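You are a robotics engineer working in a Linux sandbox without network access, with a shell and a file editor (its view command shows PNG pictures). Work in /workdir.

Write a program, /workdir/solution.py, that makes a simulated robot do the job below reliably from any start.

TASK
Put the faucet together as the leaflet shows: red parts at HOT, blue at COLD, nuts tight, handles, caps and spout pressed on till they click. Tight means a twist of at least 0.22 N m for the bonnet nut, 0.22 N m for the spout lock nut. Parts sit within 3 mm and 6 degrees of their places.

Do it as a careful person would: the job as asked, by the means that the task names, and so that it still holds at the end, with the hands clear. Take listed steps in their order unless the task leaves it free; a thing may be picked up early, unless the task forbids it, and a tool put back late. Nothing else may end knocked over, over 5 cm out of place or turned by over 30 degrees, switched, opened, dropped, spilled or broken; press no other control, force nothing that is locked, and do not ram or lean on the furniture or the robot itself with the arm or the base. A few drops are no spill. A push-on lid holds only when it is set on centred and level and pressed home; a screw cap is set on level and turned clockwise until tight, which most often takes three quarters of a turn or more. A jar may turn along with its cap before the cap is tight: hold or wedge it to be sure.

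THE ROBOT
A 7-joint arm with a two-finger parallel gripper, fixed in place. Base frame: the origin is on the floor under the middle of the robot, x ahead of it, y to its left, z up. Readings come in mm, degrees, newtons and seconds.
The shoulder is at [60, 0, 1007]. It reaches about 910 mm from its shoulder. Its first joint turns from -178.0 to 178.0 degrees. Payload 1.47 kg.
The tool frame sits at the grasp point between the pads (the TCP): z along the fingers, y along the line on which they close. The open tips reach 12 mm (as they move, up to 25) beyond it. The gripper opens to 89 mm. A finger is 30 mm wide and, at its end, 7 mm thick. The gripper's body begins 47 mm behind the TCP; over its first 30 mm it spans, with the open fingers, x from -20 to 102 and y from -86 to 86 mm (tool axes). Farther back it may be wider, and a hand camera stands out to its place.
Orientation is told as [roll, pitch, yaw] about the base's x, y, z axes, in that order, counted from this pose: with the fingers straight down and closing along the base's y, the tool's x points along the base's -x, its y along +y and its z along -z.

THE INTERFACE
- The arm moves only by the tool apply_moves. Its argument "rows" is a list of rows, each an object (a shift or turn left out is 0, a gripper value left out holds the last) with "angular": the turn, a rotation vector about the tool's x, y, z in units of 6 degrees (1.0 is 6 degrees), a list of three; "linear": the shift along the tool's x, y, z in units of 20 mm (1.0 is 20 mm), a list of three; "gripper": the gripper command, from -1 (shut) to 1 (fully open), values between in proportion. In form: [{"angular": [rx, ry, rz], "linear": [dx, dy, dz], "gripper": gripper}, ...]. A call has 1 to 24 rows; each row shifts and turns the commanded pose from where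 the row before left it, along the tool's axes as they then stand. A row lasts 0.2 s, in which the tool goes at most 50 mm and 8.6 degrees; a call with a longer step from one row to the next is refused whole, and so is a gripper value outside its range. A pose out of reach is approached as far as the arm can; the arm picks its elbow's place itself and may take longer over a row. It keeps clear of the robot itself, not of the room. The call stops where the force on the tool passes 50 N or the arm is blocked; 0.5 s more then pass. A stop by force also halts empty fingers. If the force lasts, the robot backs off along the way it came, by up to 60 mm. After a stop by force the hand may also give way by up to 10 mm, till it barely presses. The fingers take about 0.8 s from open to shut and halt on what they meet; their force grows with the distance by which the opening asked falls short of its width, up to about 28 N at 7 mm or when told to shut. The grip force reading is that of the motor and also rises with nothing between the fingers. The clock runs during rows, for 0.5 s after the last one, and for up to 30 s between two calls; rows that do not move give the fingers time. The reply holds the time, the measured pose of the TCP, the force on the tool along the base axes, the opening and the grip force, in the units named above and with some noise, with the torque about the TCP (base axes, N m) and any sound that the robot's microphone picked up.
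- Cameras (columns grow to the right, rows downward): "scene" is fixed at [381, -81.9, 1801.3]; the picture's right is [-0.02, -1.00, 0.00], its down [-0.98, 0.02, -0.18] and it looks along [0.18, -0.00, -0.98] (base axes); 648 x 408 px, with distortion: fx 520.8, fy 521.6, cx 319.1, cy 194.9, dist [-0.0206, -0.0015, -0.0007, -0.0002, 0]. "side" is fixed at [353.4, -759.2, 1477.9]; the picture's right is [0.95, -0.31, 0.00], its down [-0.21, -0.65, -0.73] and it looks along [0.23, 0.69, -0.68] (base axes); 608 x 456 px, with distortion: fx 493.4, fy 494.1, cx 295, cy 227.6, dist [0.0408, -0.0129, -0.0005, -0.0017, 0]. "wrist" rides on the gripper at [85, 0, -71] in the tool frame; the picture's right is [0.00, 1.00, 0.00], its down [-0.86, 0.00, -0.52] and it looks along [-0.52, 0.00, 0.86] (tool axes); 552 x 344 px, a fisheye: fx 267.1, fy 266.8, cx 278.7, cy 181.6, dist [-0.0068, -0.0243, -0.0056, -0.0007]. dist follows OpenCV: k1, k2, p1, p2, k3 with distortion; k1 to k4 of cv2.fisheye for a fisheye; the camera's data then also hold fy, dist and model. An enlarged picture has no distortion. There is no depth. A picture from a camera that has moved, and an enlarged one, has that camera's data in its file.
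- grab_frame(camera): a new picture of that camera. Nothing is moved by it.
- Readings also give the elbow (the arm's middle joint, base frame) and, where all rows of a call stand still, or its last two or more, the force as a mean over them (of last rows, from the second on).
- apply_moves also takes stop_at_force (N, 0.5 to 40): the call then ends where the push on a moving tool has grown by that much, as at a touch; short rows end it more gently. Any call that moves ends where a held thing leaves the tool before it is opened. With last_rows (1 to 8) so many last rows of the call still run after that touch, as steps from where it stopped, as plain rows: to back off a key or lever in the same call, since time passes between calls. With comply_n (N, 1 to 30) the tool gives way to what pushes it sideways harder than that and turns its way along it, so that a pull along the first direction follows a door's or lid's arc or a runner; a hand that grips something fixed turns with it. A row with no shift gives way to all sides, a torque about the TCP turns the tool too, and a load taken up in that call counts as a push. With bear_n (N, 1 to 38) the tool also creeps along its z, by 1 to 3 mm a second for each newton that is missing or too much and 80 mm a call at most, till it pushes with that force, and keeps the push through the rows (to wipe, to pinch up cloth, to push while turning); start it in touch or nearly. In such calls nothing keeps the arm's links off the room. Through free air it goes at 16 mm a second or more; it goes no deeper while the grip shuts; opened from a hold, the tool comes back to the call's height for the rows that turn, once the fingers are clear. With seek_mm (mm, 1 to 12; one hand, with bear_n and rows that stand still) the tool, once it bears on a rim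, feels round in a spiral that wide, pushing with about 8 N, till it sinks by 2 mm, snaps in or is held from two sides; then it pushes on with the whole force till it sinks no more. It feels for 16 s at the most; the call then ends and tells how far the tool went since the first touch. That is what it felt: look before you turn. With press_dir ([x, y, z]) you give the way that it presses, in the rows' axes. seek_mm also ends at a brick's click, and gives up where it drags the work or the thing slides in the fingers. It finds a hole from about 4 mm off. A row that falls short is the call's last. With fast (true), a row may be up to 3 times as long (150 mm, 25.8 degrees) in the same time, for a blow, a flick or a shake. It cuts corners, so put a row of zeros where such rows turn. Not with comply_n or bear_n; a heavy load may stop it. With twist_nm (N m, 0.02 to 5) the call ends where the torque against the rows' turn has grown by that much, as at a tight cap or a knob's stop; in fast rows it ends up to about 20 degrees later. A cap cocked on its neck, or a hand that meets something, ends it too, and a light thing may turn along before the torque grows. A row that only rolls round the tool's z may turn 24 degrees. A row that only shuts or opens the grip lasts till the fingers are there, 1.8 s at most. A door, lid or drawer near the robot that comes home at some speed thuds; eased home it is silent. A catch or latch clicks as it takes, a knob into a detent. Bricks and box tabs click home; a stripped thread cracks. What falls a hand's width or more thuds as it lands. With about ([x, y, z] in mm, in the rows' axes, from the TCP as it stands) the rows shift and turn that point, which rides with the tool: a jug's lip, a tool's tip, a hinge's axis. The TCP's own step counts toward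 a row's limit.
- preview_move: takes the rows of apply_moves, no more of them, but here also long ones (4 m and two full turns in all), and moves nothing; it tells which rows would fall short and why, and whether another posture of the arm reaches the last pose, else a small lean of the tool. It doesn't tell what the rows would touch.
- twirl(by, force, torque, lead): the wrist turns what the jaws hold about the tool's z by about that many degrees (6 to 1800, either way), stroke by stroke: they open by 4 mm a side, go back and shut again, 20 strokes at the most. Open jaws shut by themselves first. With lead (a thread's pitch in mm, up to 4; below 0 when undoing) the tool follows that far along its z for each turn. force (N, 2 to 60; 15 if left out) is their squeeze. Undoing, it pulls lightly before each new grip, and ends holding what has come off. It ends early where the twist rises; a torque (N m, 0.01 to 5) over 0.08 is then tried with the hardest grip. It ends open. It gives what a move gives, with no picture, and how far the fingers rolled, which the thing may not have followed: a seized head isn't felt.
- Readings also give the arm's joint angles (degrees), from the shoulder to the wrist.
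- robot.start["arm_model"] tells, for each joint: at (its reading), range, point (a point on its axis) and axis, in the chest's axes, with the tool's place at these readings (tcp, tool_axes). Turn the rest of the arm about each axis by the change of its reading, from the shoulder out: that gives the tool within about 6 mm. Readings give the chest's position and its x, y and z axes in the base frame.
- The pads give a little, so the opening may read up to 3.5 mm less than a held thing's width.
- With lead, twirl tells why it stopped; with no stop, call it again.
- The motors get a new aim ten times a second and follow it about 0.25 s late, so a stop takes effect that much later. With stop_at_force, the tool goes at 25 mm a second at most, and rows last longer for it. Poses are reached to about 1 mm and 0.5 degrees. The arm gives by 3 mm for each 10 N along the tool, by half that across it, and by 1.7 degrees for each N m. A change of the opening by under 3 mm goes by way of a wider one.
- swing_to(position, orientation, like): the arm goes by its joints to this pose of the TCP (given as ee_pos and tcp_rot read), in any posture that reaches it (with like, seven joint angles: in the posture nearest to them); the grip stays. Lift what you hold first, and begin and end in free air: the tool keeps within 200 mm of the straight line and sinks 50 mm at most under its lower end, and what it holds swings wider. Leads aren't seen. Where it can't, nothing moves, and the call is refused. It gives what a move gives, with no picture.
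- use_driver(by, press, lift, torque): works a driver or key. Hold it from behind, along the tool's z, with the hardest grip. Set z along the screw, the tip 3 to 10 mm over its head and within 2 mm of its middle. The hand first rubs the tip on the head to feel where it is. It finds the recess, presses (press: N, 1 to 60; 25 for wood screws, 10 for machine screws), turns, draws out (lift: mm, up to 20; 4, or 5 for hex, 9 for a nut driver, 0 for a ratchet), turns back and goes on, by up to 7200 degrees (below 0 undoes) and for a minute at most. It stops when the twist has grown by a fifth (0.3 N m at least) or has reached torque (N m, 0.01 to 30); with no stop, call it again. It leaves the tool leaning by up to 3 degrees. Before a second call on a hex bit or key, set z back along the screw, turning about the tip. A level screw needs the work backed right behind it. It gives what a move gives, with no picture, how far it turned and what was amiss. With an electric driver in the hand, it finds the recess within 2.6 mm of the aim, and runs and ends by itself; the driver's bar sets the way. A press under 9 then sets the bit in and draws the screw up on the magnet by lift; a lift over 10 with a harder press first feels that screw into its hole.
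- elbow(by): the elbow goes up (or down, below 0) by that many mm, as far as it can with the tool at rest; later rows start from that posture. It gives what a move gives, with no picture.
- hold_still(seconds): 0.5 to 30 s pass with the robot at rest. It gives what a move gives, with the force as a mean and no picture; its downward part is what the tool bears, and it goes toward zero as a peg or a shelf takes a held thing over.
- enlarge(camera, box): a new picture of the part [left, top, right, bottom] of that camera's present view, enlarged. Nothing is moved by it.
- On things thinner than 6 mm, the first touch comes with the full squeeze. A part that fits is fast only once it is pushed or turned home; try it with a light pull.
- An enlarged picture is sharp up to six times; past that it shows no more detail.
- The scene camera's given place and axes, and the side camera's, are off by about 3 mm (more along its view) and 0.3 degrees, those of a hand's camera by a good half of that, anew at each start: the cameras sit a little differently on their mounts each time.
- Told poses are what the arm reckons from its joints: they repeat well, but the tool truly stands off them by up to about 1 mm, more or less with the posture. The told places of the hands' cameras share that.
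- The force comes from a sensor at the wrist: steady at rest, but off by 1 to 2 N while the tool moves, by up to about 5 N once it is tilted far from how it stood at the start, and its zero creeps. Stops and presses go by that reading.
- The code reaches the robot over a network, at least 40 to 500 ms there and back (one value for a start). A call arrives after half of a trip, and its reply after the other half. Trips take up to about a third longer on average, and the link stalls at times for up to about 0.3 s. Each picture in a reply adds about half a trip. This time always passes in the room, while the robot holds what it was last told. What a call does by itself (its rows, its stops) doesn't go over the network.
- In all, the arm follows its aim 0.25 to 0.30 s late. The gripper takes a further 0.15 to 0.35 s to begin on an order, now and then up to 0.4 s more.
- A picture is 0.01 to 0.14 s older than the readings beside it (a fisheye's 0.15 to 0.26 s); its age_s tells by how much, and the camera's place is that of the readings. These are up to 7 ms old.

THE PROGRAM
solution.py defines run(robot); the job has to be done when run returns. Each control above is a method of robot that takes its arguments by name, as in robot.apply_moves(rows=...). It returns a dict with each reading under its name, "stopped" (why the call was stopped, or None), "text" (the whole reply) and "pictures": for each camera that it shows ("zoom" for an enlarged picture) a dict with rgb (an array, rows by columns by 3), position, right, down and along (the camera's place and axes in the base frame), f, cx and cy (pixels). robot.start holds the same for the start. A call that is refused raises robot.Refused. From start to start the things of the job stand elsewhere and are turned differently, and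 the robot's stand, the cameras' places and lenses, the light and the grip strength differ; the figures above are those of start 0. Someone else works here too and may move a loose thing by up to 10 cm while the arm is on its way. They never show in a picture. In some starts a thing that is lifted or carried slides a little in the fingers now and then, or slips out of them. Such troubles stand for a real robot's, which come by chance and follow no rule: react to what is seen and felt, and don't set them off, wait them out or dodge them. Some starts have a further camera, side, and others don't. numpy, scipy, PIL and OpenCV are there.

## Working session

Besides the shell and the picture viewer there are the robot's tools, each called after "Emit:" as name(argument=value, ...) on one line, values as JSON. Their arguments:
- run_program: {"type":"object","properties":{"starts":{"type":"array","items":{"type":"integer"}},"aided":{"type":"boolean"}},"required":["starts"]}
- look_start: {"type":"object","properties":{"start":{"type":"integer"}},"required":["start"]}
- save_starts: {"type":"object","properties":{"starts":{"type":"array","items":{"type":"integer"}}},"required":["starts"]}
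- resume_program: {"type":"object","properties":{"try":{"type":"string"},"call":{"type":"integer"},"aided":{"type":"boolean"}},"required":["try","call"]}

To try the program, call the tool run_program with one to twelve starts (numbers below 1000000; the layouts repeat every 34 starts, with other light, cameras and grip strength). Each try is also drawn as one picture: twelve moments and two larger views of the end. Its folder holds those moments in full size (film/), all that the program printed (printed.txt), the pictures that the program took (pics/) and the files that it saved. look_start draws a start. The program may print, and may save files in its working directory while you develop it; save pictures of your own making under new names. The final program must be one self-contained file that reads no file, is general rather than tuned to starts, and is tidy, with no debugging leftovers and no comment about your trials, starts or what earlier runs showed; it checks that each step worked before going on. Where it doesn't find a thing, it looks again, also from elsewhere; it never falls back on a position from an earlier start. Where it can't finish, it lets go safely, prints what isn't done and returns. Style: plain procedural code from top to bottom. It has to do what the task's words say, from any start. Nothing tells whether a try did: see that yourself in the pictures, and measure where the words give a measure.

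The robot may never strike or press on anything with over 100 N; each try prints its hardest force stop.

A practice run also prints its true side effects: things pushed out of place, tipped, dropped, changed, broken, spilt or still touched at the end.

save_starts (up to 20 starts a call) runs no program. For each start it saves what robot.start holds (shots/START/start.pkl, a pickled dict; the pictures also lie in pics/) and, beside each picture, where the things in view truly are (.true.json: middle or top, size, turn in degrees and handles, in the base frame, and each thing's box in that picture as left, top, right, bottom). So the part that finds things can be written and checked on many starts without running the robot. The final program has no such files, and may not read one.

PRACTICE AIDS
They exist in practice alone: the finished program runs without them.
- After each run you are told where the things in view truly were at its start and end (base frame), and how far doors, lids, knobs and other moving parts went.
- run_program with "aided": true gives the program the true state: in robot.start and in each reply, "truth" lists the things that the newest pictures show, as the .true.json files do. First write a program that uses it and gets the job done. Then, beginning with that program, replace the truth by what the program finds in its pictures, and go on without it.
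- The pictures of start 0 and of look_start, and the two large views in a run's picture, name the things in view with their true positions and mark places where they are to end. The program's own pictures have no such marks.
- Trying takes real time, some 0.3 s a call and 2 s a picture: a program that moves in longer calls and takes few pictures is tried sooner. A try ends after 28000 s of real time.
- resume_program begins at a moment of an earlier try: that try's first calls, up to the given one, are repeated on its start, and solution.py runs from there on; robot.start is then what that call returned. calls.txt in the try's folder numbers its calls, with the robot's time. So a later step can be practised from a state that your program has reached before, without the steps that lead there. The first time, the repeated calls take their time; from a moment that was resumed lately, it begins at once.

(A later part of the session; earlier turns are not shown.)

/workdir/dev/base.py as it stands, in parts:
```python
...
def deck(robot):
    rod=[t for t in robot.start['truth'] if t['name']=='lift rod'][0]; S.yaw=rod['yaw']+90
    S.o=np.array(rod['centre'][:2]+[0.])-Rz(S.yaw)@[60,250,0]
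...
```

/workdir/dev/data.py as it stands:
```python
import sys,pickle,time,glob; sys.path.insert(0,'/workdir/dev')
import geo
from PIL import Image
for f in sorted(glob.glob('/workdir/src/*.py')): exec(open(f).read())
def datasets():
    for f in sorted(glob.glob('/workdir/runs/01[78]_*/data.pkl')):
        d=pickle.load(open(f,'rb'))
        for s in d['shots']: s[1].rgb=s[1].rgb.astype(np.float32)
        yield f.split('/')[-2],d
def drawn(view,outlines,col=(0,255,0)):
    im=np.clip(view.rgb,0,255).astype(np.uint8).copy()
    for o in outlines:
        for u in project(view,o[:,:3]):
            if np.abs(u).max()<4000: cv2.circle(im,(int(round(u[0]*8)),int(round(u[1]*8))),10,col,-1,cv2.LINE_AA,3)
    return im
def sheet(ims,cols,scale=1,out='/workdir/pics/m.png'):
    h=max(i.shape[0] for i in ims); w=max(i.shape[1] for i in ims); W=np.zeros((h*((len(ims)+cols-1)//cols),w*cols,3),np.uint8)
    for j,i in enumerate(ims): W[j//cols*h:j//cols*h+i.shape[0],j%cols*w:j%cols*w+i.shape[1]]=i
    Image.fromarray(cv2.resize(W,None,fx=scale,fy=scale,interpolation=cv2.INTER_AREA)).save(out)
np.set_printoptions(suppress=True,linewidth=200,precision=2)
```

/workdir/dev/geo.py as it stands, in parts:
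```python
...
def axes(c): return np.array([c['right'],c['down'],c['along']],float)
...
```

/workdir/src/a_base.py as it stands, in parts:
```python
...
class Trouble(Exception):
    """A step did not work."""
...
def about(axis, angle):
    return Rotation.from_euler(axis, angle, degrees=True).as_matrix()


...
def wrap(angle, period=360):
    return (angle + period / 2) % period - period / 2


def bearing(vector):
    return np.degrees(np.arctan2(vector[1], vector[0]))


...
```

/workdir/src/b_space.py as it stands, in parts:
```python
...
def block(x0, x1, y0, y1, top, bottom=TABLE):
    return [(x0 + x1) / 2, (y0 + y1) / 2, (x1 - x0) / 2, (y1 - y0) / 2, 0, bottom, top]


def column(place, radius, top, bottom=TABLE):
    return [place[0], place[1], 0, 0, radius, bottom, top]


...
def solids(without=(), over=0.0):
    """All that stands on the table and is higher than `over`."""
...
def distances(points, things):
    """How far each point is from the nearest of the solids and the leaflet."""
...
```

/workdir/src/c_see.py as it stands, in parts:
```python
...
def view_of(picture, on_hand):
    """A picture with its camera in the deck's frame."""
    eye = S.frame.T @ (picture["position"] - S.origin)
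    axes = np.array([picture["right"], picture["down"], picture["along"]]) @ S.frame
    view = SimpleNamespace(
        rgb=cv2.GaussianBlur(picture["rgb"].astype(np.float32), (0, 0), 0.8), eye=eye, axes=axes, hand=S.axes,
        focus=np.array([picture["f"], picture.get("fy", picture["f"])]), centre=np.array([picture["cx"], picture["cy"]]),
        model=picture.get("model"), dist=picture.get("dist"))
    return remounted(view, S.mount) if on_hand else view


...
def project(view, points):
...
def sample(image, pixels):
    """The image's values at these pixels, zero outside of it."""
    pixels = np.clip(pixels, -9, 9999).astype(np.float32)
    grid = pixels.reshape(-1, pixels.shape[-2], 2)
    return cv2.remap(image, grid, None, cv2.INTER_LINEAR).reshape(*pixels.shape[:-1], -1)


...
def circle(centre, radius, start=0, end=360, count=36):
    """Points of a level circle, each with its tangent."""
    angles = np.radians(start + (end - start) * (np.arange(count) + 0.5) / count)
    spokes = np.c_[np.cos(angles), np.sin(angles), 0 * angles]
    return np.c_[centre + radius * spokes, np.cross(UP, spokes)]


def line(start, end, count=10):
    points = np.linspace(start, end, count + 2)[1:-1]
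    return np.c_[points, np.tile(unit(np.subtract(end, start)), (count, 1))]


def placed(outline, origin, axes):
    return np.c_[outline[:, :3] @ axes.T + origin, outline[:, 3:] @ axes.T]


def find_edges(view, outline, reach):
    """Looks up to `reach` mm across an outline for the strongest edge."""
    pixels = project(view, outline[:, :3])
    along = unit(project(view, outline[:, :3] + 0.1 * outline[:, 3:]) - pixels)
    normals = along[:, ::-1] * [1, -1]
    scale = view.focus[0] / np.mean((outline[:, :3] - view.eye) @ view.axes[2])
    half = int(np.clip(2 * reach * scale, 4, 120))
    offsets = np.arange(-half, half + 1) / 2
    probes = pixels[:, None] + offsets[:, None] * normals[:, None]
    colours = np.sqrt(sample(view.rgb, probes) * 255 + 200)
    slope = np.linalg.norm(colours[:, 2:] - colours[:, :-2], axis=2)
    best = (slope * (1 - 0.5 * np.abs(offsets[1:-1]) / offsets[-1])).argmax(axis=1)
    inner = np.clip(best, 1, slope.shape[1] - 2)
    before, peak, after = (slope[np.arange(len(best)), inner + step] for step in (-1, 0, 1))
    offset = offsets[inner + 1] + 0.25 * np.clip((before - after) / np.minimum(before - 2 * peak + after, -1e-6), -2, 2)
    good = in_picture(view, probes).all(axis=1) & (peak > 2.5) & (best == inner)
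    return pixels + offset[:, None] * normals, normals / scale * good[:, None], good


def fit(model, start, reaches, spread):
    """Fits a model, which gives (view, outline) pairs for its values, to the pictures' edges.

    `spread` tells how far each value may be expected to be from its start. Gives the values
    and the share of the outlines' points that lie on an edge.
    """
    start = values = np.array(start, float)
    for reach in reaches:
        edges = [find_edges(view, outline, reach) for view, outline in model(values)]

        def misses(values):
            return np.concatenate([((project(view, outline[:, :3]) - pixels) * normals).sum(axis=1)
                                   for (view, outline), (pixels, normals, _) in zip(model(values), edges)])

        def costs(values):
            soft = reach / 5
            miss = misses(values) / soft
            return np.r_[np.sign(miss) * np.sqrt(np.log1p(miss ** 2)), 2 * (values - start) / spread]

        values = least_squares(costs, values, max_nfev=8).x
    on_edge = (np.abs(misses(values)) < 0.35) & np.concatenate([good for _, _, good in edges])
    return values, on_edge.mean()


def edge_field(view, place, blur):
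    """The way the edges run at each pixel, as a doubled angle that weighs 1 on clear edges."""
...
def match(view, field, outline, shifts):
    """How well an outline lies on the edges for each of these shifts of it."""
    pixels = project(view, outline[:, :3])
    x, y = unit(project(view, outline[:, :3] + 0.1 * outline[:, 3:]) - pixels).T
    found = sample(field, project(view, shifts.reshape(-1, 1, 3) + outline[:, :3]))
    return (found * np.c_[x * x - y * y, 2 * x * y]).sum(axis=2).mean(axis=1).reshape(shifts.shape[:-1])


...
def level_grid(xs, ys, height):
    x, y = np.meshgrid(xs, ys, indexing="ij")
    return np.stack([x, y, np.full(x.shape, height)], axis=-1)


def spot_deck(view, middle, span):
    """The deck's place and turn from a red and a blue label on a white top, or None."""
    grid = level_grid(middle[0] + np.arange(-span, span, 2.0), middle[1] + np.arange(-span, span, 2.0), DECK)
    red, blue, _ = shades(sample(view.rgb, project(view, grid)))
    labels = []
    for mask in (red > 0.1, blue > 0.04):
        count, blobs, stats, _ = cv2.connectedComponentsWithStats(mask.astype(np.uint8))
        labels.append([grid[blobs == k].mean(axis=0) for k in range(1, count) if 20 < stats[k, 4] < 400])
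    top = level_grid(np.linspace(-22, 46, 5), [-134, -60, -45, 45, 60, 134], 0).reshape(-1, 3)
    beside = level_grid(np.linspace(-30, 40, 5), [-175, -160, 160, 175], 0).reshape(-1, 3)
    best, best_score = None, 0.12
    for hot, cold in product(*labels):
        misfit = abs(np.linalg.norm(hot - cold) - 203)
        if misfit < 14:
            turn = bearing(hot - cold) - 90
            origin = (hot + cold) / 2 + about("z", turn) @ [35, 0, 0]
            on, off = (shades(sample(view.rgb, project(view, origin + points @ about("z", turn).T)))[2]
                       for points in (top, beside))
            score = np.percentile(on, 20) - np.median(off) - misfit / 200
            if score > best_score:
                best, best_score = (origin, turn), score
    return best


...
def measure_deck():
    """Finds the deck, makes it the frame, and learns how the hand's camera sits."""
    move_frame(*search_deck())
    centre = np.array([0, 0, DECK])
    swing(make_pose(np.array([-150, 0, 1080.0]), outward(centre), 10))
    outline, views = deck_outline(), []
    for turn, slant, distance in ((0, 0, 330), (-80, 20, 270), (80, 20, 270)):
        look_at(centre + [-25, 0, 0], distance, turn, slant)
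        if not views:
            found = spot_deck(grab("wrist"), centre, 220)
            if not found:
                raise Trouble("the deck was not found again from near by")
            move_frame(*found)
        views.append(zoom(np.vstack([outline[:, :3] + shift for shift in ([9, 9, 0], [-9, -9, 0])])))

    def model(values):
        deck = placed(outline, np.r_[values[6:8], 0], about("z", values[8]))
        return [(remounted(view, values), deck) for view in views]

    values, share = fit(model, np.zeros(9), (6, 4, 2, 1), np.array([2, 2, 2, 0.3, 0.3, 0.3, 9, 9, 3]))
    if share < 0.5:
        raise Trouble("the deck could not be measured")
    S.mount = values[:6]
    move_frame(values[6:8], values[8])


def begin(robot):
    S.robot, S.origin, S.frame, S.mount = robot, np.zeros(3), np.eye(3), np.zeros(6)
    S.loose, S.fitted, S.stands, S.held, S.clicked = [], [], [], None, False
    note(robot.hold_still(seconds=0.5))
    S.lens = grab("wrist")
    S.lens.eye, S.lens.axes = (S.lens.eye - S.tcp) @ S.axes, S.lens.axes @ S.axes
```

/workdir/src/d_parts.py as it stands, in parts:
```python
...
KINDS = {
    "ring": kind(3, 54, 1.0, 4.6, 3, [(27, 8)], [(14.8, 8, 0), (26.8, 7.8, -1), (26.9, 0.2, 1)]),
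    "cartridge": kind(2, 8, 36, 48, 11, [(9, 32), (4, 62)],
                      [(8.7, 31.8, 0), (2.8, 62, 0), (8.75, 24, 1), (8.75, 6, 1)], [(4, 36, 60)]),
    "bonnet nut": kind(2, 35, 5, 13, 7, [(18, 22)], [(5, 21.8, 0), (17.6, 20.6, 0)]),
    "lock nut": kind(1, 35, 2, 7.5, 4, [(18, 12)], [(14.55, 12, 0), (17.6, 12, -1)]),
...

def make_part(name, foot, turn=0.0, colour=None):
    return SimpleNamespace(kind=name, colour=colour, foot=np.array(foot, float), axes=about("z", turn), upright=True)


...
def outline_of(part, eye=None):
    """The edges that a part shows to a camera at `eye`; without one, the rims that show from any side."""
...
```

```bash
cd /workdir; python3 - <<'E'
s=open('src/c_see.py').read()
s=s.replace('''    view = SimpleNamespace(
        rgb=cv2.GaussianBlur(picture["rgb"].astype(np.float32), (0, 0), 0.8), eye=eye, axes=axes, hand=S.axes,
''','''    rgb = cv2.GaussianBlur(picture["rgb"].astype(np.float32), (0, 0), 0.8) * np.float32(S.balance if on_hand else 1)
    view = SimpleNamespace(
        rgb=rgb, eye=eye, axes=axes, hand=S.axes,
''')
s=s.replace('''    on_edge = (np.abs(misses(values)) < 0.35) & np.concatenate([good for _, _, good in edges])
    return values, on_edge.mean()
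''','''    pixel = np.concatenate([np.linalg.norm(normals, axis=1) for _, normals, _ in edges])
    return values, np.mean((np.abs(misses(values)) < 0.3 + 0.9 * pixel) & (pixel > 0))
''')
s=s.replace('''    return pixels + offset[:, None] * normals, normals / scale * good[:, None], good
''','''    return pixels + offset[:, None] * normals, normals / scale * good[:, None]
''').replace("for (view, outline), (pixels, normals, _) in zip","for (view, outline), (pixels, normals) in zip").replace("for _, normals, _ in edges","for _, normals in edges")
s=s.replace('''    """Looks up to `reach` mm across an outline for the strongest edge."""''','''    """The strongest edges within `reach` of an outline: pixels, and normals in mm a pixel (zero if none)."""''')
s=s.replace('''def spot_deck(view, middle, span):''','''def deck_top():
    """Points on the plain white of the deck."""
    return level_grid(np.linspace(-22, 46, 5), [-134, -60, -45, 45, 60, 134], DECK).reshape(-1, 3)


def spot_deck(view, middle, span):''')
s=s.replace('''    top = level_grid(np.linspace(-22, 46, 5), [-134, -60, -45, 45, 60, 134], 0).reshape(-1, 3)
    beside = level_grid(np.linspace(-30, 40, 5), [-175, -160, 160, 175], 0).reshape(-1, 3)
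''','''    beside = level_grid(np.linspace(-30, 40, 5), [-175, -160, 160, 175], DECK).reshape(-1, 3)
''').replace("origin = (hot + cold) / 2 + about(\"z\", turn) @ [35, 0, 0]","origin = (hot + cold) / 2 + about(\"z\", turn) @ [35, 0, -DECK]").replace("for points in (top, beside))","for points in (deck_top(), beside))")
s=s.replace('''    values, share = fit(model, np.zeros(9), (6, 4, 2, 1), np.array([2, 2, 2, 0.3, 0.3, 0.3, 9, 9, 3]))
    if share < 0.5:
        raise Trouble("the deck could not be measured")
    S.mount = values[:6]
''','''    field, shifts = edge_field(views[0], centre, 1.5), level_grid(*[np.arange(-14, 15, 1.5)] * 2, 0)
    scores = {turn: match(views[0], field, placed(outline, 0, about("z", turn)), shifts) for turn in np.arange(-7, 7.1, 0.7)}
    turn = max(scores, key=lambda turn: scores[turn].max())
    start = np.r_[np.zeros(6), shifts.reshape(-1, 3)[scores[turn].argmax(), :2], turn]
    values, share = fit(model, start, (5, 3, 2, 1), np.array([2, 2, 2, 0.3, 0.3, 0.3, 9, 9, 3]))
    if share < 0.5:
        raise Trouble("the deck could not be measured")
    white = np.median(sample(views[0].rgb, project(views[0], deck_top())), axis=0)
    S.mount, S.balance = values[:6], white.mean() / white
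''')
s=s.replace("S.robot, S.origin, S.frame, S.mount = robot, np.zeros(3), np.eye(3), np.zeros(6)","S.robot, S.origin, S.frame, S.mount, S.balance = robot, np.zeros(3), np.eye(3), np.zeros(6), np.ones(3)")
open('src/c_see.py','w').write(s)

s=open('src/d_parts.py').read()
s=s.replace('''def make_part(''','''# (shade, radius, height) of circles on each kind of part; "own" is red or blue.
LOOKS = {
    "ring": [("dark", 18, 8), ("dark", 24, 8), ("lit", 3, 0)],
    "cartridge": [("own", 6.6, 32), ("not own", 1.2, 62)],
    "bonnet nut": [("gold", 11, 22), ("dark", 2.2, 22)],
    "lock nut": [("pale", 16.2, 12), ("not pale", 4, 0)],
    "bell": [("pale", 9, 35), ("pale", 16, 35), ("dark", 2.2, 35)],
    "collar": [("pale", 15, 22), ("not pale", 6, 22)],
    "handle": [("pale", 7.8, 26)],
    "cap": [("own", 6, 14), ("own", 1.5, 14)],
    "rod": [("pale", 3, 122)],
}


def make_part(''')
open('src/d_parts.py','w').write(s)
E
cat > src/da_find.py <<'E'
# ---------------------------------------------------------------- finding the parts

def shade_masks(view):
    red, green, blue = np.moveaxis(view.rgb, -1, 0)
    total = red + green + blue + 30
    light = view.rgb.mean(axis=2) / np.percentile(view.rgb.mean(axis=2), 80)
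    masks = {"dark": light < 0.4, "lit": light > 0.35, "gold": green - blue > 0.165 * total,
             "red": (red - 1.5 * green > 0.18 * total) & (green - blue < 0.13 * total), "blue": blue - red > 0.1 * total,
             "pale": (np.ptp(view.rgb, axis=2) < 0.1 * total) & (light > 0.25)}
    masks.update({"not " + shade: ~masks[shade] for shade in ("red", "blue", "pale")})
    return {shade: mask.astype(np.float32) for shade, mask in masks.items()}


def refine(part, views, reaches=(2.5, 1.2)):
    """A standing part, shifted and turned to fit the pictures, and how well it fits."""
    def shifted_part(values):
        return make_part(part.kind, part.foot + [*values[:2], 0], bearing(part.axes[:, 0]) + values[2], part.colour)

    def model(values):
        return [(view, outline_of(shifted_part(values), view.eye)) for view in views]

    values, share = fit(model, np.zeros(3), reaches, np.array([6, 6, 15 if KINDS[part.kind].turns else 0.01]))
    return shifted_part(values), share


def best_turn(part, view, field, turns):
    options = [make_part(part.kind, part.foot, turn, part.colour) for turn in turns]
    return max(options, key=lambda option: match(view, field, outline_of(option, view.eye), np.zeros((1, 3)))[0])


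def spot(view, feet, names):
    """The parts of these kinds that stand at some of these places; each has a score."""
    masks, field = shade_masks(view), edge_field(view, feet.mean(axis=0), 1.2)
    found = []
    for name in names:
        for colour in ("red", "blue") if LOOKS[name][0][0] == "own" else (None,):
            places = feet
            for shade, radius, height in LOOKS[name]:
                if len(places):
                    probes = places[:, None] + circle([0, 0, height], radius, count=8)[:, :3]
                    share = sample(masks[shade.replace("own", str(colour))], project(view, probes)).mean(axis=(1, 2))
                    places = places[share > (0.45 if name == "cartridge" else 0.7)]
            if not len(places):
                continue
            places, middle = places[:30000], places.mean(axis=0)
            scores = match(view, field, outline_of(make_part(name, middle)), places - middle)
            for _ in range(KINDS[name].count + 2):
                if scores.max() < 0.3:
                    break
                part = make_part(name, places[scores.argmax()], colour=colour)
                scores[np.linalg.norm(places - part.foot, axis=1) < 15] = 0
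                if name == "handle":
                    part = best_turn(part, view, field, range(0, 90, 5))
                part, share = refine(part, [view])
                part.score = (share + match(view, field, outline_of(part, view.eye), np.zeros((1, 3)))[0]) / 2
                found.append(part)
    return found


def free_table(middle, span, step=2.0):
    """Places on the table about a middle at which a part can stand."""
    feet = level_grid(*[np.arange(-span, span, step) + at for at in middle[:2]], TABLE).reshape(-1, 3)
    feet = feet[(feet[:, 0] > -290) & (feet[:, 0] < 250) & (np.abs(feet[:, 1]) < 350)]
    return feet[distances(feet + 5 * UP, solids(S.loose + S.fitted)) > 5]


E
cat >> dev/data.py <<'E'
def balanced():
    for name,d in datasets():
        v=d['shots'][0][1]; w=np.median(sample(v.rgb,project(v,deck_top())),0)
        for s in d['shots']: s[1].rgb=s[1].rgb*(w.mean()/w).astype(np.float32)
        S.loose=[];S.fitted=[];S.stands=[block(-71,79,227,273,766),block(42,79,231,269,791),column((55,-250),23,748)]
        yield name,d
E
cat > dev/t_det.py <<'E'
exec(open('/workdir/dev/data.py').read())
from collections import defaultdict
C=[(60,250),(-150,215),(-150,0),(-150,-215),(50,-250)]
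best=defaultdict(list); false=defaultdict(list)
for name,d in balanced():
    t=time.time(); found=[]
    for c,(tag,v,*_) in zip(C,[s for s in d['shots'] if s[0]=='survey']):
        found+=spot(v,free_table(np.array(c),190),[k for k in LOOKS if k!='rod'])
    for p in d['loose']:
        if p.kind in('rod','spout'): continue
        m=[f for f in found if f.kind==p.kind and f.colour==p.colour and np.hypot(*(f.foot-p.foot)[:2])<6]
        best[p.kind].append(max([f.score for f in m]+[0]))
        if best[p.kind][-1]<.55: print('  weak',name,p.kind,p.foot,best[p.kind][-1])
        if p.kind=='handle' and m: e=wrap(bearing(max(m,key=lambda f:f.score).axes[:,0])-bearing(p.axes[:,0]),90); best['yaw'].append(abs(e))
    for f in found:
        m=[p for p in d['loose'] if f.kind==p.kind and f.colour==p.colour and np.hypot(*(f.foot-p.foot)[:2])<6]
        if not m:
            n=min(d['loose'],key=lambda p:np.hypot(*(f.foot-p.foot)[:2])); dist=np.hypot(*(f.foot-n.foot)[:2])
            false[f.kind].append((round(float(f.score),2),n.kind if dist<25 else f.foot[:2].round().tolist()))
    print(name,round(time.time()-t,1))
for k in best: print(k,np.sort(best[k])[[0,1,2,len(best[k])//2,-1]],'false',sorted(false[k],key=lambda x:-x[0])[:6])
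E
time python3 dev/t_det.py
```

```text
017_start1 2.2
017_start8 2.2
018_start0 2.0
018_start13 2.0
018_start14 2.1
018_start18 2.3
018_start3 2.1
018_start5 2.0
018_start6 2.0
018_start7 2.0
ring [0.87 0.87 0.88 0.93 0.96] false []
cartridge [0.69 0.7  0.72 0.78 0.87] false [(0.68, 'cap'), (0.68, 'cap'), (0.64, 'cap'), (0.63, 'cap'), (0.63, 'cap'), (0.62, 'cap')]
bell [0.82 0.87 0.87 0.95 0.98] false [(0.65, 'collar'), (0.63, 'collar'), (0.63, 'collar'), (0.62, 'collar'), (0.61, 'collar'), (0.6, 'collar')]
collar [0.91 0.96 0.96 0.98 0.99] false [(0.78, 'lock nut'), (0.78, 'lock nut'), (0.76, 'lock nut'), (0.75, 'lock nut'), (0.75, 'lock nut'), (0.73, 'lock nut')]
bonnet nut [0.79 0.81 0.81 0.92 0.95] false []
handle [0.65 0.68 0.72 0.8  0.83] false [(0.56, 'bell'), (0.55, 'bell'), (0.55, 'bell'), (0.55, 'bell'), (0.53, 'bell'), (0.53, 'bell')]
yaw [0.17 0.17 0.2  0.75 5.49] false []
cap [0.89 0.91 0.91 0.95 0.98] false [(0.83, 'cartridge'), (0.79, 'cartridge'), (0.78, 'cartridge'), (0.78, 'cartridge'), (0.77, 'cartridge'), (0.73, 'cartridge')]
lock nut [0.96 0.96 0.97 0.98 0.99] false [(0.73, 'collar'), (0.67, 'collar'), (0.64, 'collar'), (0.63, 'bell'), (0.62, 'collar'), (0.62, 'collar')]
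real	0m21.863s
user	0m22.181s
sys	0m0.275s
```

```bash
cd /workdir; cat > dev/t_fix.py <<'E'
exec(open('/workdir/dev/data.py').read())
ims=[]; allv=[]
for name,d in balanced():
    sv=[s[1] for s in d['shots'] if s[0]=='survey']; hv={d['loose'][s[0][1]].kind:s[1] for s in d['shots'] if s[0][0]=='hover'}
    f=spot(sv[0],level_grid(60+np.arange(-45,45,1.5),250+np.arange(-45,45,1.5),744).reshape(-1,3),['rod']); f.sort(key=lambda p:-p.score)
    r,sh=refine(f[0],[hv['rod']])
    sp=make_part('spout',[55,-250,748]); a,sa=refine(sp,[sv[4],sv[3]]); b,sb=refine(a,[hv['spout']]); c,sc=refine(a,[sv[4],sv[3],hv['spout']])
    print(name,'rod',f[0].foot[:2],[round(p.score,2) for p in f],r.foot[:2],round(sh,2),'| spout',*[np.r_[p.foot[:2],bearing(p.axes[:,0]),s] for p,s in((a,sa),(b,sb),(c,sc))])
    allv.append((sv,hv,[s[1] for s in d['shots'][:3]],c))
def rect(x0,x1,y0,y1,z): c=[[x0,y0,z],[x1,y0,z],[x1,y1,z],[x0,y1,z]]; return np.vstack([line(a,b,14) for a,b in zip(c,c[1:]+c[:1])])
V=[v for a in allv[:6] for v in (a[0][0],a[0][1],a[1]['rod'])]
x,s=fit(lambda x:[(v,np.vstack([rect(*x[:5]),rect(*x[5:10])])) for v in V],[-70,78,228,272,765,43,77,233,267,790],(4,3,2,1),np.full(10,5.)); print('rack',x,s)
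V=[v for a in allv[:6] for v in (a[0][0],a[0][1],a[0][3],a[0][4])]
def board(x): return np.vstack([line([x[0],x[2]*s,x[3]],[x[1],x[2]*s,x[3]],20) for s in(1,-1)]+[line([xx,146*s,x[3]],[xx,x[2]*s,x[3]],8) for s in(1,-1) for xx in x[:2]])
y,s=fit(lambda x:[(v,board(x)) for v in V],[-45,56,160,751],(4,3,2,1),np.full(4,5.)); print('board',y,s)
a=allv[0]
sheet([drawn(a[0][0],[rect(*x[:5]),rect(*x[5:10]),board(y)]),drawn(a[0][3],[board(y),outline_of(a[3],a[0][3].eye)]),drawn(a[0][4],[board(y),outline_of(a[3],a[0][4].eye)])],3)
E
time python3 dev/t_fix.py
```

```text
017_start1 rod [ 60.42 250.27] [np.float64(0.44)] [ 61.13 250.31] 0.87 | spout [  54.77 -249.15    0.23    0.48] [  54.51 -249.81   -0.28    0.78] [  54.63 -249.52    0.01    0.57]
017_start8 rod [ 59.93 251.45] [np.float64(0.3)] [ 61.06 250.5 ] 0.92 | spout [  55.87 -249.86   -0.21    0.51] [  53.24 -248.96   -0.43    0.8 ] [  55.61 -249.67   -0.11    0.42]
018_start0 rod [ 23.73 293.75] [np.float64(0.53), np.float64(0.47), np.float64(0.36)] [ 22.27 292.27] 0.1 | spout [  54.71 -249.9    -0.02    0.47] [  54.58 -250.24    0.03    0.72] [  54.82 -250.15   -0.17    0.54]
018_start13 rod [ 58.82 249.92] [np.float64(0.47)] [ 58.91 249.77] 0.9 | spout [  54.43 -249.6    -0.2     0.45] [  54.83 -249.99   -0.12    0.77] [  54.37 -249.82   -0.15    0.54]
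018_start14 rod [ 59.31 250.26] [np.float64(0.55)] [ 61.14 250.02] 1.0 | spout [  54.58 -249.79   -0.04    0.48] [  54.44 -250.15   -0.24    0.86] [  54.06 -250.     -0.17    0.61]
018_start18 rod [ 59.77 250.71] [np.float64(0.52)] [ 59.7  250.08] 0.94 | spout [  54.44 -249.8    -0.07    0.48] [  54.15 -249.67   -0.09    0.7 ] [  54.44 -249.67   -0.      0.55]
018_start3 rod [ 59.44 250.92] [np.float64(0.42)] [ 61.28 250.25] 0.92 | spout [  55.23 -249.63   -0.2     0.53] [  56.22 -248.87   -0.49    0.88] [  55.21 -249.32    0.02    0.47]
018_start5 rod [ 60.07 249.92] [np.float64(0.38)] [ 60.68 249.46] 0.87 | spout [  53.8  -249.4     0.01    0.48] [  52.42 -249.92   -0.09    0.78] [  52.83 -249.68   -0.11    0.53]
018_start6 rod [ 58.35 250.04] [np.float64(0.55)] [ 59.39 250.38] 0.9 | spout [  54.73 -249.55   -0.05    0.52] [  53.88 -249.35   -0.04    0.78] [  54.67 -249.48   -0.12    0.58]
018_start7 rod [ 59.69 250.1 ] [np.float64(0.6)] [ 60.11 250.68] 0.85 | spout [  55.64 -249.83   -0.24    0.52] [  56.13 -249.68   -0.27    0.81] [  56.26 -249.6    -0.05    0.64]
rack [-67.5   78.53 228.04 272.27 761.43  44.43  76.76 234.14 266.05 789.62] 0.5024801587301587
board [-43.95  55.35 159.83 749.46] 0.3726851851851852
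real	0m7.222s
user	0m8.232s
sys	0m0.613s
```

View /workdir/pics/m.png

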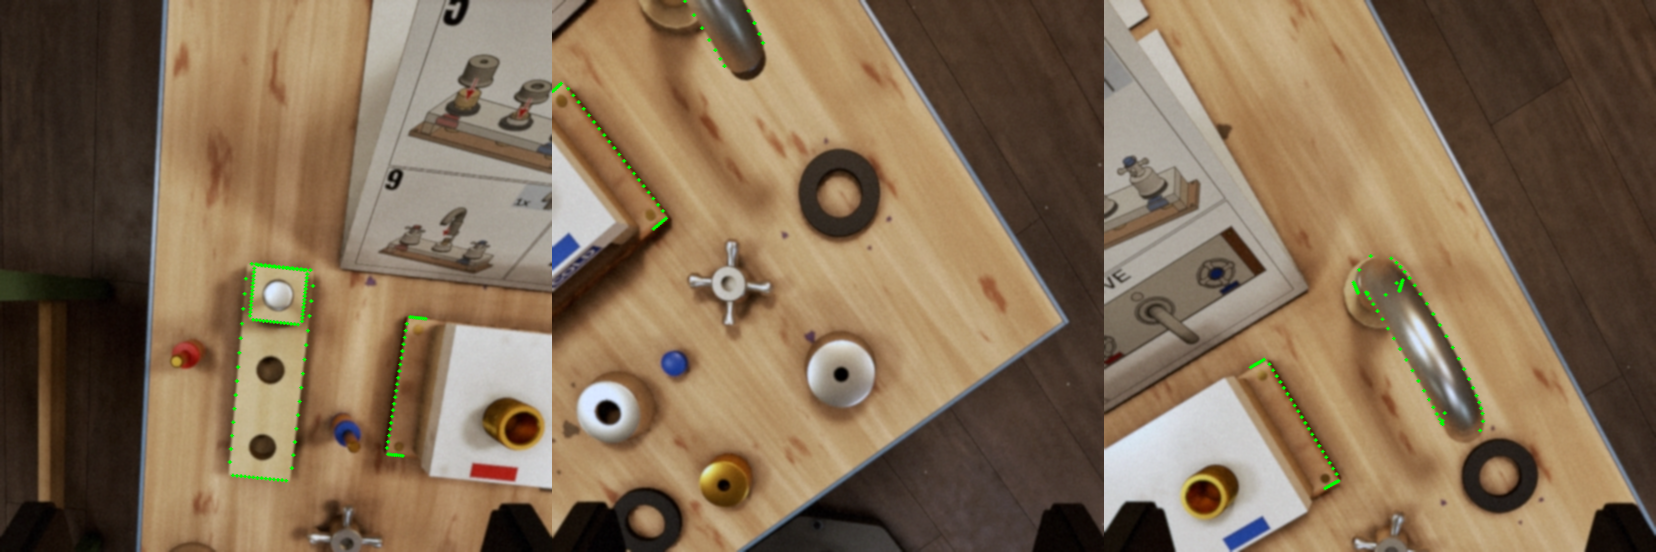

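```bash
cd /workdir && ls -la . src dev && cat src/a_base.py src/b_space.py
```

```text
.:
total 36
drwxr-xr-x  8 agent agent 4096 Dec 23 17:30 .
drwxr-xr-x 22 root  root  4096 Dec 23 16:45 ..
drwxr-xr-x  3 agent agent 4096 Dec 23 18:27 dev
drwxr-xr-x  2 agent agent 4096 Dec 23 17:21 pics
drwxr-xr-x 28 agent agent 4096 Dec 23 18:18 runs
drwxr-xr-x 22 agent agent 4096 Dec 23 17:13 shots
-rw-r--r--  1 agent agent   45 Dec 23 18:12 solution.py
drwxr-xr-x  2 agent agent 4096 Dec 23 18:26 src
drwxr-xr-x  3 agent agent 4096 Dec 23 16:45 start0

dev:
total 88
drwxr-xr-x 3 agent agent 4096 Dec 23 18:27 .
drwxr-xr-x 8 agent agent 4096 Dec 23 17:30 ..
drwxr-xr-x 2 agent agent 4096 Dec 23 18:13 __pycache__
-rw-r--r-- 1 agent agent 3826 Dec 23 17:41 base.py
-rw-r--r-- 1 agent agent  320 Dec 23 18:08 cal13.npy
-rw-r--r-- 1 agent agent 2486 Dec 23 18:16 collect.py
-rw-r--r-- 1 agent agent 1452 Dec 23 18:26 data.py
-rw-r--r-- 1 agent agent 2582 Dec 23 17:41 exp_core.py
-rw-r--r-- 1 agent agent 2698 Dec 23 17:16 geo.py
-rw-r--r-- 1 agent agent 2011 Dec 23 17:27 m1.py
-rw-r--r-- 1 agent agent 1585 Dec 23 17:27 m2.py
-rw-r--r-- 1 agent agent 2013 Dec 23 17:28 m3.py
-rw-r--r-- 1 agent agent 2577 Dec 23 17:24 meas.py
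-rw-r--r-- 1 agent agent 2113 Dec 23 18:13 mock.py
-rw-r--r-- 1 agent agent 1019 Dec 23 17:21 mont.py
-rw-r--r-- 1 agent agent 2016 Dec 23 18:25 t_col.py
-rw-r--r-- 1 agent agent  631 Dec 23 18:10 t_deck.py
-rw-r--r-- 1 agent agent 1383 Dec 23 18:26 t_det.py
-rw-r--r-- 1 agent agent 1855 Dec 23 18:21 t_det0.py
-rw-r--r-- 1 agent agent 1041 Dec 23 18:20 t_dims.py
-rw-r--r-- 1 agent agent 1643 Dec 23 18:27 t_fix.py
-rw-r--r-- 1 agent agent 1051 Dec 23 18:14 t_plan.py

src:
total 56
drwxr-xr-x 2 agent agent  4096 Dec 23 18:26 .
drwxr-xr-x 8 agent agent  4096 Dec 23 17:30 ..
-rw-r--r-- 1 agent agent  4466 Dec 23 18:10 a_base.py
-rw-r--r-- 1 agent agent  5631 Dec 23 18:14 b_space.py
-rw-r--r-- 1 agent agent 13227 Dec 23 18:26 c_see.py
-rw-r--r-- 1 agent agent  5245 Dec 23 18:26 d_parts.py
-rw-r--r-- 1 agent agent  3437 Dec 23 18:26 da_find.py
-rw-r--r-- 1 agent agent  3255 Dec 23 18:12 e_grasp.py
"""Puts the widespread faucet together as its leaflet shows.

Lengths are in mm and angles in degrees. Once the deck is found, places are told in its
frame: the origin is on the floor under the middle post, x points to the leaflet, y to the
HOT side and z up. A pose of the hand is [x, y, z, heading, lean]: the TCP, the direction
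in which the hand's camera stands out, and how far the fingers point that way.
"""
from itertools import product
from types import SimpleNamespace

import cv2
import numpy as np
from scipy.optimize import least_squares
from scipy.spatial.transform import Rotation

TABLE = 740.0
DECK = 798.0
HOT, MIDDLE, COLD, ROD_HOLE = (0.0, 101.6), (0.0, 0.0), (0.0, -101.6), (38.0, 0.0)
FINGERS_DOWN = np.diag([-1.0, 1.0, -1.0])
UP = np.array([0.0, 0.0, 1.0])
WIDE_OPEN = 88.8

# What is known at the moment: the robot's readings, the deck's place and the parts.
S = SimpleNamespace()


class Trouble(Exception):
    """A step did not work."""


# ---------------------------------------------------------------- frames and robot calls

def about(axis, angle):
    return Rotation.from_euler(axis, angle, degrees=True).as_matrix()


def unit(vector):
    return vector / (np.linalg.norm(vector, axis=-1, keepdims=True) + 1e-12)


def wrap(angle, period=360):
    return (angle + period / 2) % period - period / 2


def bearing(vector):
    return np.degrees(np.arctan2(vector[1], vector[0]))


def hand_axes(heading, lean):
    return about("z", heading + 180) @ FINGERS_DOWN @ about("y", lean)


def outward(place):
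    """The direction from the shoulder to a place."""
    return bearing(place[:2] - S.shoulder[:2])


def make_pose(tcp, heading, lean):
    return np.r_[tcp, outward(tcp) + wrap(heading - outward(tcp)), lean]


def shifted(pose, shift):
    return pose + np.r_[shift, 0, 0]


def note(reply):
    S.reply = reply
    S.opening = reply["opening"]
    S.shoulder = S.frame.T @ (np.add(reply["chest position"], [60, 0, 0]) - S.origin)
    S.tcp = S.frame.T @ (reply["ee_pos"] - S.origin)
    S.axes = S.frame.T @ about("xyz", reply["tcp_rot"]) @ FINGERS_DOWN
    S.pose = make_pose(S.tcp, bearing(S.axes[:, 1]) + 90, np.degrees(np.arcsin(S.axes[2, 0])))
    S.clicked = S.clicked or "snap" in reply["text"] or "click" in reply["text"]
    return reply


def move_frame(place, turn):
    """Puts the frame's origin at a place of the present frame and turns it."""
    S.origin = S.origin + S.frame @ [place[0], place[1], 0]
    S.frame = S.frame @ about("z", turn)
    note(S.reply)


def send(rows, **options):
    """Runs rows; True if they all ran."""
    for first in range(0, len(rows), 24):
        reply = note(S.robot.apply_moves(rows=rows[first:first + 24], **options))
        if reply["stopped"] or "out of reach" in reply["text"]:
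            return False
    return True


def grip_value(opening):
    return float(np.clip(2 * opening / WIDE_OPEN - 1, -1, 1))


def set_grip(opening):
    send([{"gripper": grip_value(opening)}])


def steps_between(start, end, pace):
    count = max(np.linalg.norm(end[:3] - start[:3]) / pace, np.linalg.norm(end[3:] - start[3:]) / 6.5)
    return np.linspace(start, end, int(count) + 2)[1:]


def follow(poses, pace=35.0, rest=2, opening=None, **options):
    """Moves the hand through these poses, `pace` mm a row; True if nothing stopped it."""
    rows, last, tcp, axes = [], S.pose, S.tcp, S.axes
    for pose in poses:
        for step in steps_between(last, pose, pace):
            turned = hand_axes(*step[3:])
            turn = Rotation.from_matrix(axes.T @ turned).as_rotvec(degrees=True)
            turn *= min(1, 8.5 / (np.linalg.norm(turn) + 1e-9))
            rows.append({"linear": (axes.T @ (step[:3] - tcp) / 20).tolist(), "angular": (turn / 6).tolist()})
            tcp, axes = step[:3], axes @ Rotation.from_rotvec(turn, degrees=True).as_matrix()
        rows += [{} for _ in range(rest)]
        last = pose
    if opening is not None:
        rows[0]["gripper"] = grip_value(opening)
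    return send(rows, **options)


def swing(pose):
    """Goes to a pose in free air by the joints, with the elbow upright."""
    tcp = S.origin + S.frame @ pose[:3]
    turn = Rotation.from_matrix(S.frame @ hand_axes(*pose[3:]) @ FINGERS_DOWN).as_euler("xyz", degrees=True)
    posture = [bearing(tcp - [60, 0, 0]), 0, 0, 100, 0, 70, outward(pose) - pose[3]]
    note(S.robot.swing_to(position=tcp.tolist(), orientation=turn.tolist(), like=[float(a) for a in posture]))


# ---------------------------------------------------------------- room to move

def block(x0, x1, y0, y1, top, bottom=TABLE):
    return [(x0 + x1) / 2, (y0 + y1) / 2, (x1 - x0) / 2, (y1 - y0) / 2, 0, bottom, top]


def column(place, radius, top, bottom=TABLE):
    return [place[0], place[1], 0, 0, radius, bottom, top]


def solids_of(part):
    """A part as upright columns."""
    if part.kind == "spout":
        arc = part.foot + spout_curve(np.linspace(0, 180, 13)) @ part.axes.T
        return [column(part.foot, 14, part.foot[2] + 78)] + [column(p, 11, p[2] + 11, p[2] - 11) for p in arc]
    if not part.upright:
        return [column(point, radius, point[2] + radius) for *point, radius in balls_of(part)]
    return [column(part.foot, radius, part.foot[2] + top) for radius, top in KINDS[part.kind].bulk]


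def solids(without=(), over=0.0):
    """All that stands on the table and is higher than `over`."""
    found = [block(-46, 58, -161, 161, 752), block(-38, 54, -142, 142, 786), block(-42, 54, -142, 142, DECK, 784),
             column(HOT, 14, 822), column(COLD, 14, 822), column(MIDDLE, 14, 822), column(MIDDLE, 8.5, 858)]
    found += S.stands
    for part in S.loose + S.fitted:
        if not any(part is other for other in without):
            found += solids_of(part)
    found = np.array(found, np.float32)
    return found[found[:, 6] > over]


def distances(points, things):
    """How far each point is from the nearest of the solids and the leaflet."""
    x, y, z = np.asarray(points, np.float32).T
    nearest = np.maximum(np.maximum((87 - x) * 0.866 + (z - TABLE) * 0.5, np.abs(y) - 217), z - 1010)
    things = things[things[:, 6] > z.min() - 40]
    if len(things):
        dx = np.abs(x[:, None] - things[:, 0]) - things[:, 2]
        dy = np.abs(y[:, None] - things[:, 1]) - things[:, 3]
        side = np.hypot(np.maximum(dx, 0), np.maximum(dy, 0)) + np.minimum(np.maximum(dx, dy), 0) - things[:, 4]
        above = np.maximum(z[:, None] - things[:, 6], things[:, 5] - z[:, None])
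        apart = np.where((side > 0) & (above > 0), np.hypot(side, above), np.maximum(side, above))
        nearest = np.minimum(nearest, apart.min(axis=1))
    return nearest


def tip_reach(opening):
    """How far the finger tips stand beyond the TCP."""
    return np.sqrt(55 ** 2 - (opening / 2 - 8) ** 2) - 29.5


def lattice(low, high, counts, radius):
    points = np.array(list(product(*[np.linspace(*span) for span in zip(low, high, counts)])))
    return np.c_[points, np.full(len(points), radius)]


def hand_balls(opening):
    """The hand as balls [x, y, z, radius] in the tool's frame."""
    tip, inner = tip_reach(opening), opening / 2
    elbow = np.interp(opening, [0, 31, 58, 89], [51, 66, 76, 86]) - 6
    elbow_z = np.interp(opening, [0, 31, 58, 89], [-39, -46, -56, -68])
    finger = np.vstack([
        lattice([-16, inner, tip - 7], [16, inner + 7, tip], [7, 2, 2], 0),
        lattice([-16, inner, tip - 38], [16, inner + 13, tip - 7], [5, 2, 5], 0),
        np.linspace([0, inner + 10, tip - 46, 11], [0, elbow, elbow_z, 10], 6),
        np.linspace([0, elbow, elbow_z, 10], [0, 40, -100, 14], 5)])
    body = np.vstack([
        lattice([-14, -44, -54], [22, 44, -54], [4, 8, 1], 10),
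        lattice([-14, -39, -105], [18, 39, -70], [2, 5, 3], 16),
        lattice([-49, -10, -114], [-40, 10, -88], [2, 3, 3], 11),
        np.linspace([0, 0, -130, 44], [0, 0, -280, 56], 6),
        np.linspace([35, 0, -125, 15], [85, 0, -92, 15], 5),
        [[92, 0, -80, 23]]])
    return np.vstack([finger, finger * [1, -1, 1, 1], body])


def room(pose, balls, things):
    """The least gap between the hand at a pose and the things about it."""
    points = pose[:3] + balls[:, :3] @ hand_axes(*pose[3:]).T
    return (distances(points, things) - balls[:, 3]).min()


def reachable(pose):
    """Whether the arm gets to a pose without stretching fully or winding up its wrist."""
    along = hand_axes(*pose[3:])[:, 2]
    wrist = pose[:3] - 247 * along - S.shoulder
    ahead = wrist @ along
    span = np.hypot(ahead, np.linalg.norm(wrist - ahead * along) - 76)
    return span < 636 and np.hypot(*wrist[:2]) > 170 and abs(pose[3] - outward(pose)) < 128


def plan_route(goal, opening):
    """The lowest way to a pose that goes up, across and down with room to spare."""
    balls = hand_balls(max(opening, S.opening))
    if S.held:
        balls = np.vstack([balls, balls_of(S.held)])
    over_loose_parts = np.float32([block(-900, 900, -900, 900, TABLE + 58)])
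    things = np.vstack([solids(), over_loose_parts])
    start = S.pose
    for height in np.arange(min(start[2], goal[2], 1100), 1101, 15):
        first, last = (np.r_[pose[:2], max(height, pose[2]), pose[3:]] for pose in (start, goal))
        drawn_in = [np.r_[min(pose[0], -130), np.clip(pose[1], -270, 270), pose[2:]] for pose in (first, last)]
        for corners in ([first, last], [first, (drawn_in[0] + drawn_in[1]) / 2, last], [first, *drawn_in, last]):
            poses = np.vstack([steps_between(a, b, 20) for a, b in zip(corners, corners[1:])])
            if all(reachable(pose) for pose in poses[len(poses) // 8:]) and \
                    all(room(pose, balls, things) > 9 for pose in [first, *poses]):
                route = [start, *corners, goal]
                return [b for a, b in zip(route, route[1:]) if np.abs(b - a).max() > 0.5] or [goal]
    raise Trouble("no free way for the hand")


def travel(goal, opening=None):
    route = plan_route(goal, S.opening if opening is None else opening)
    if not follow(route, opening=opening):
        raise Trouble("the arm was stopped on its way")
```

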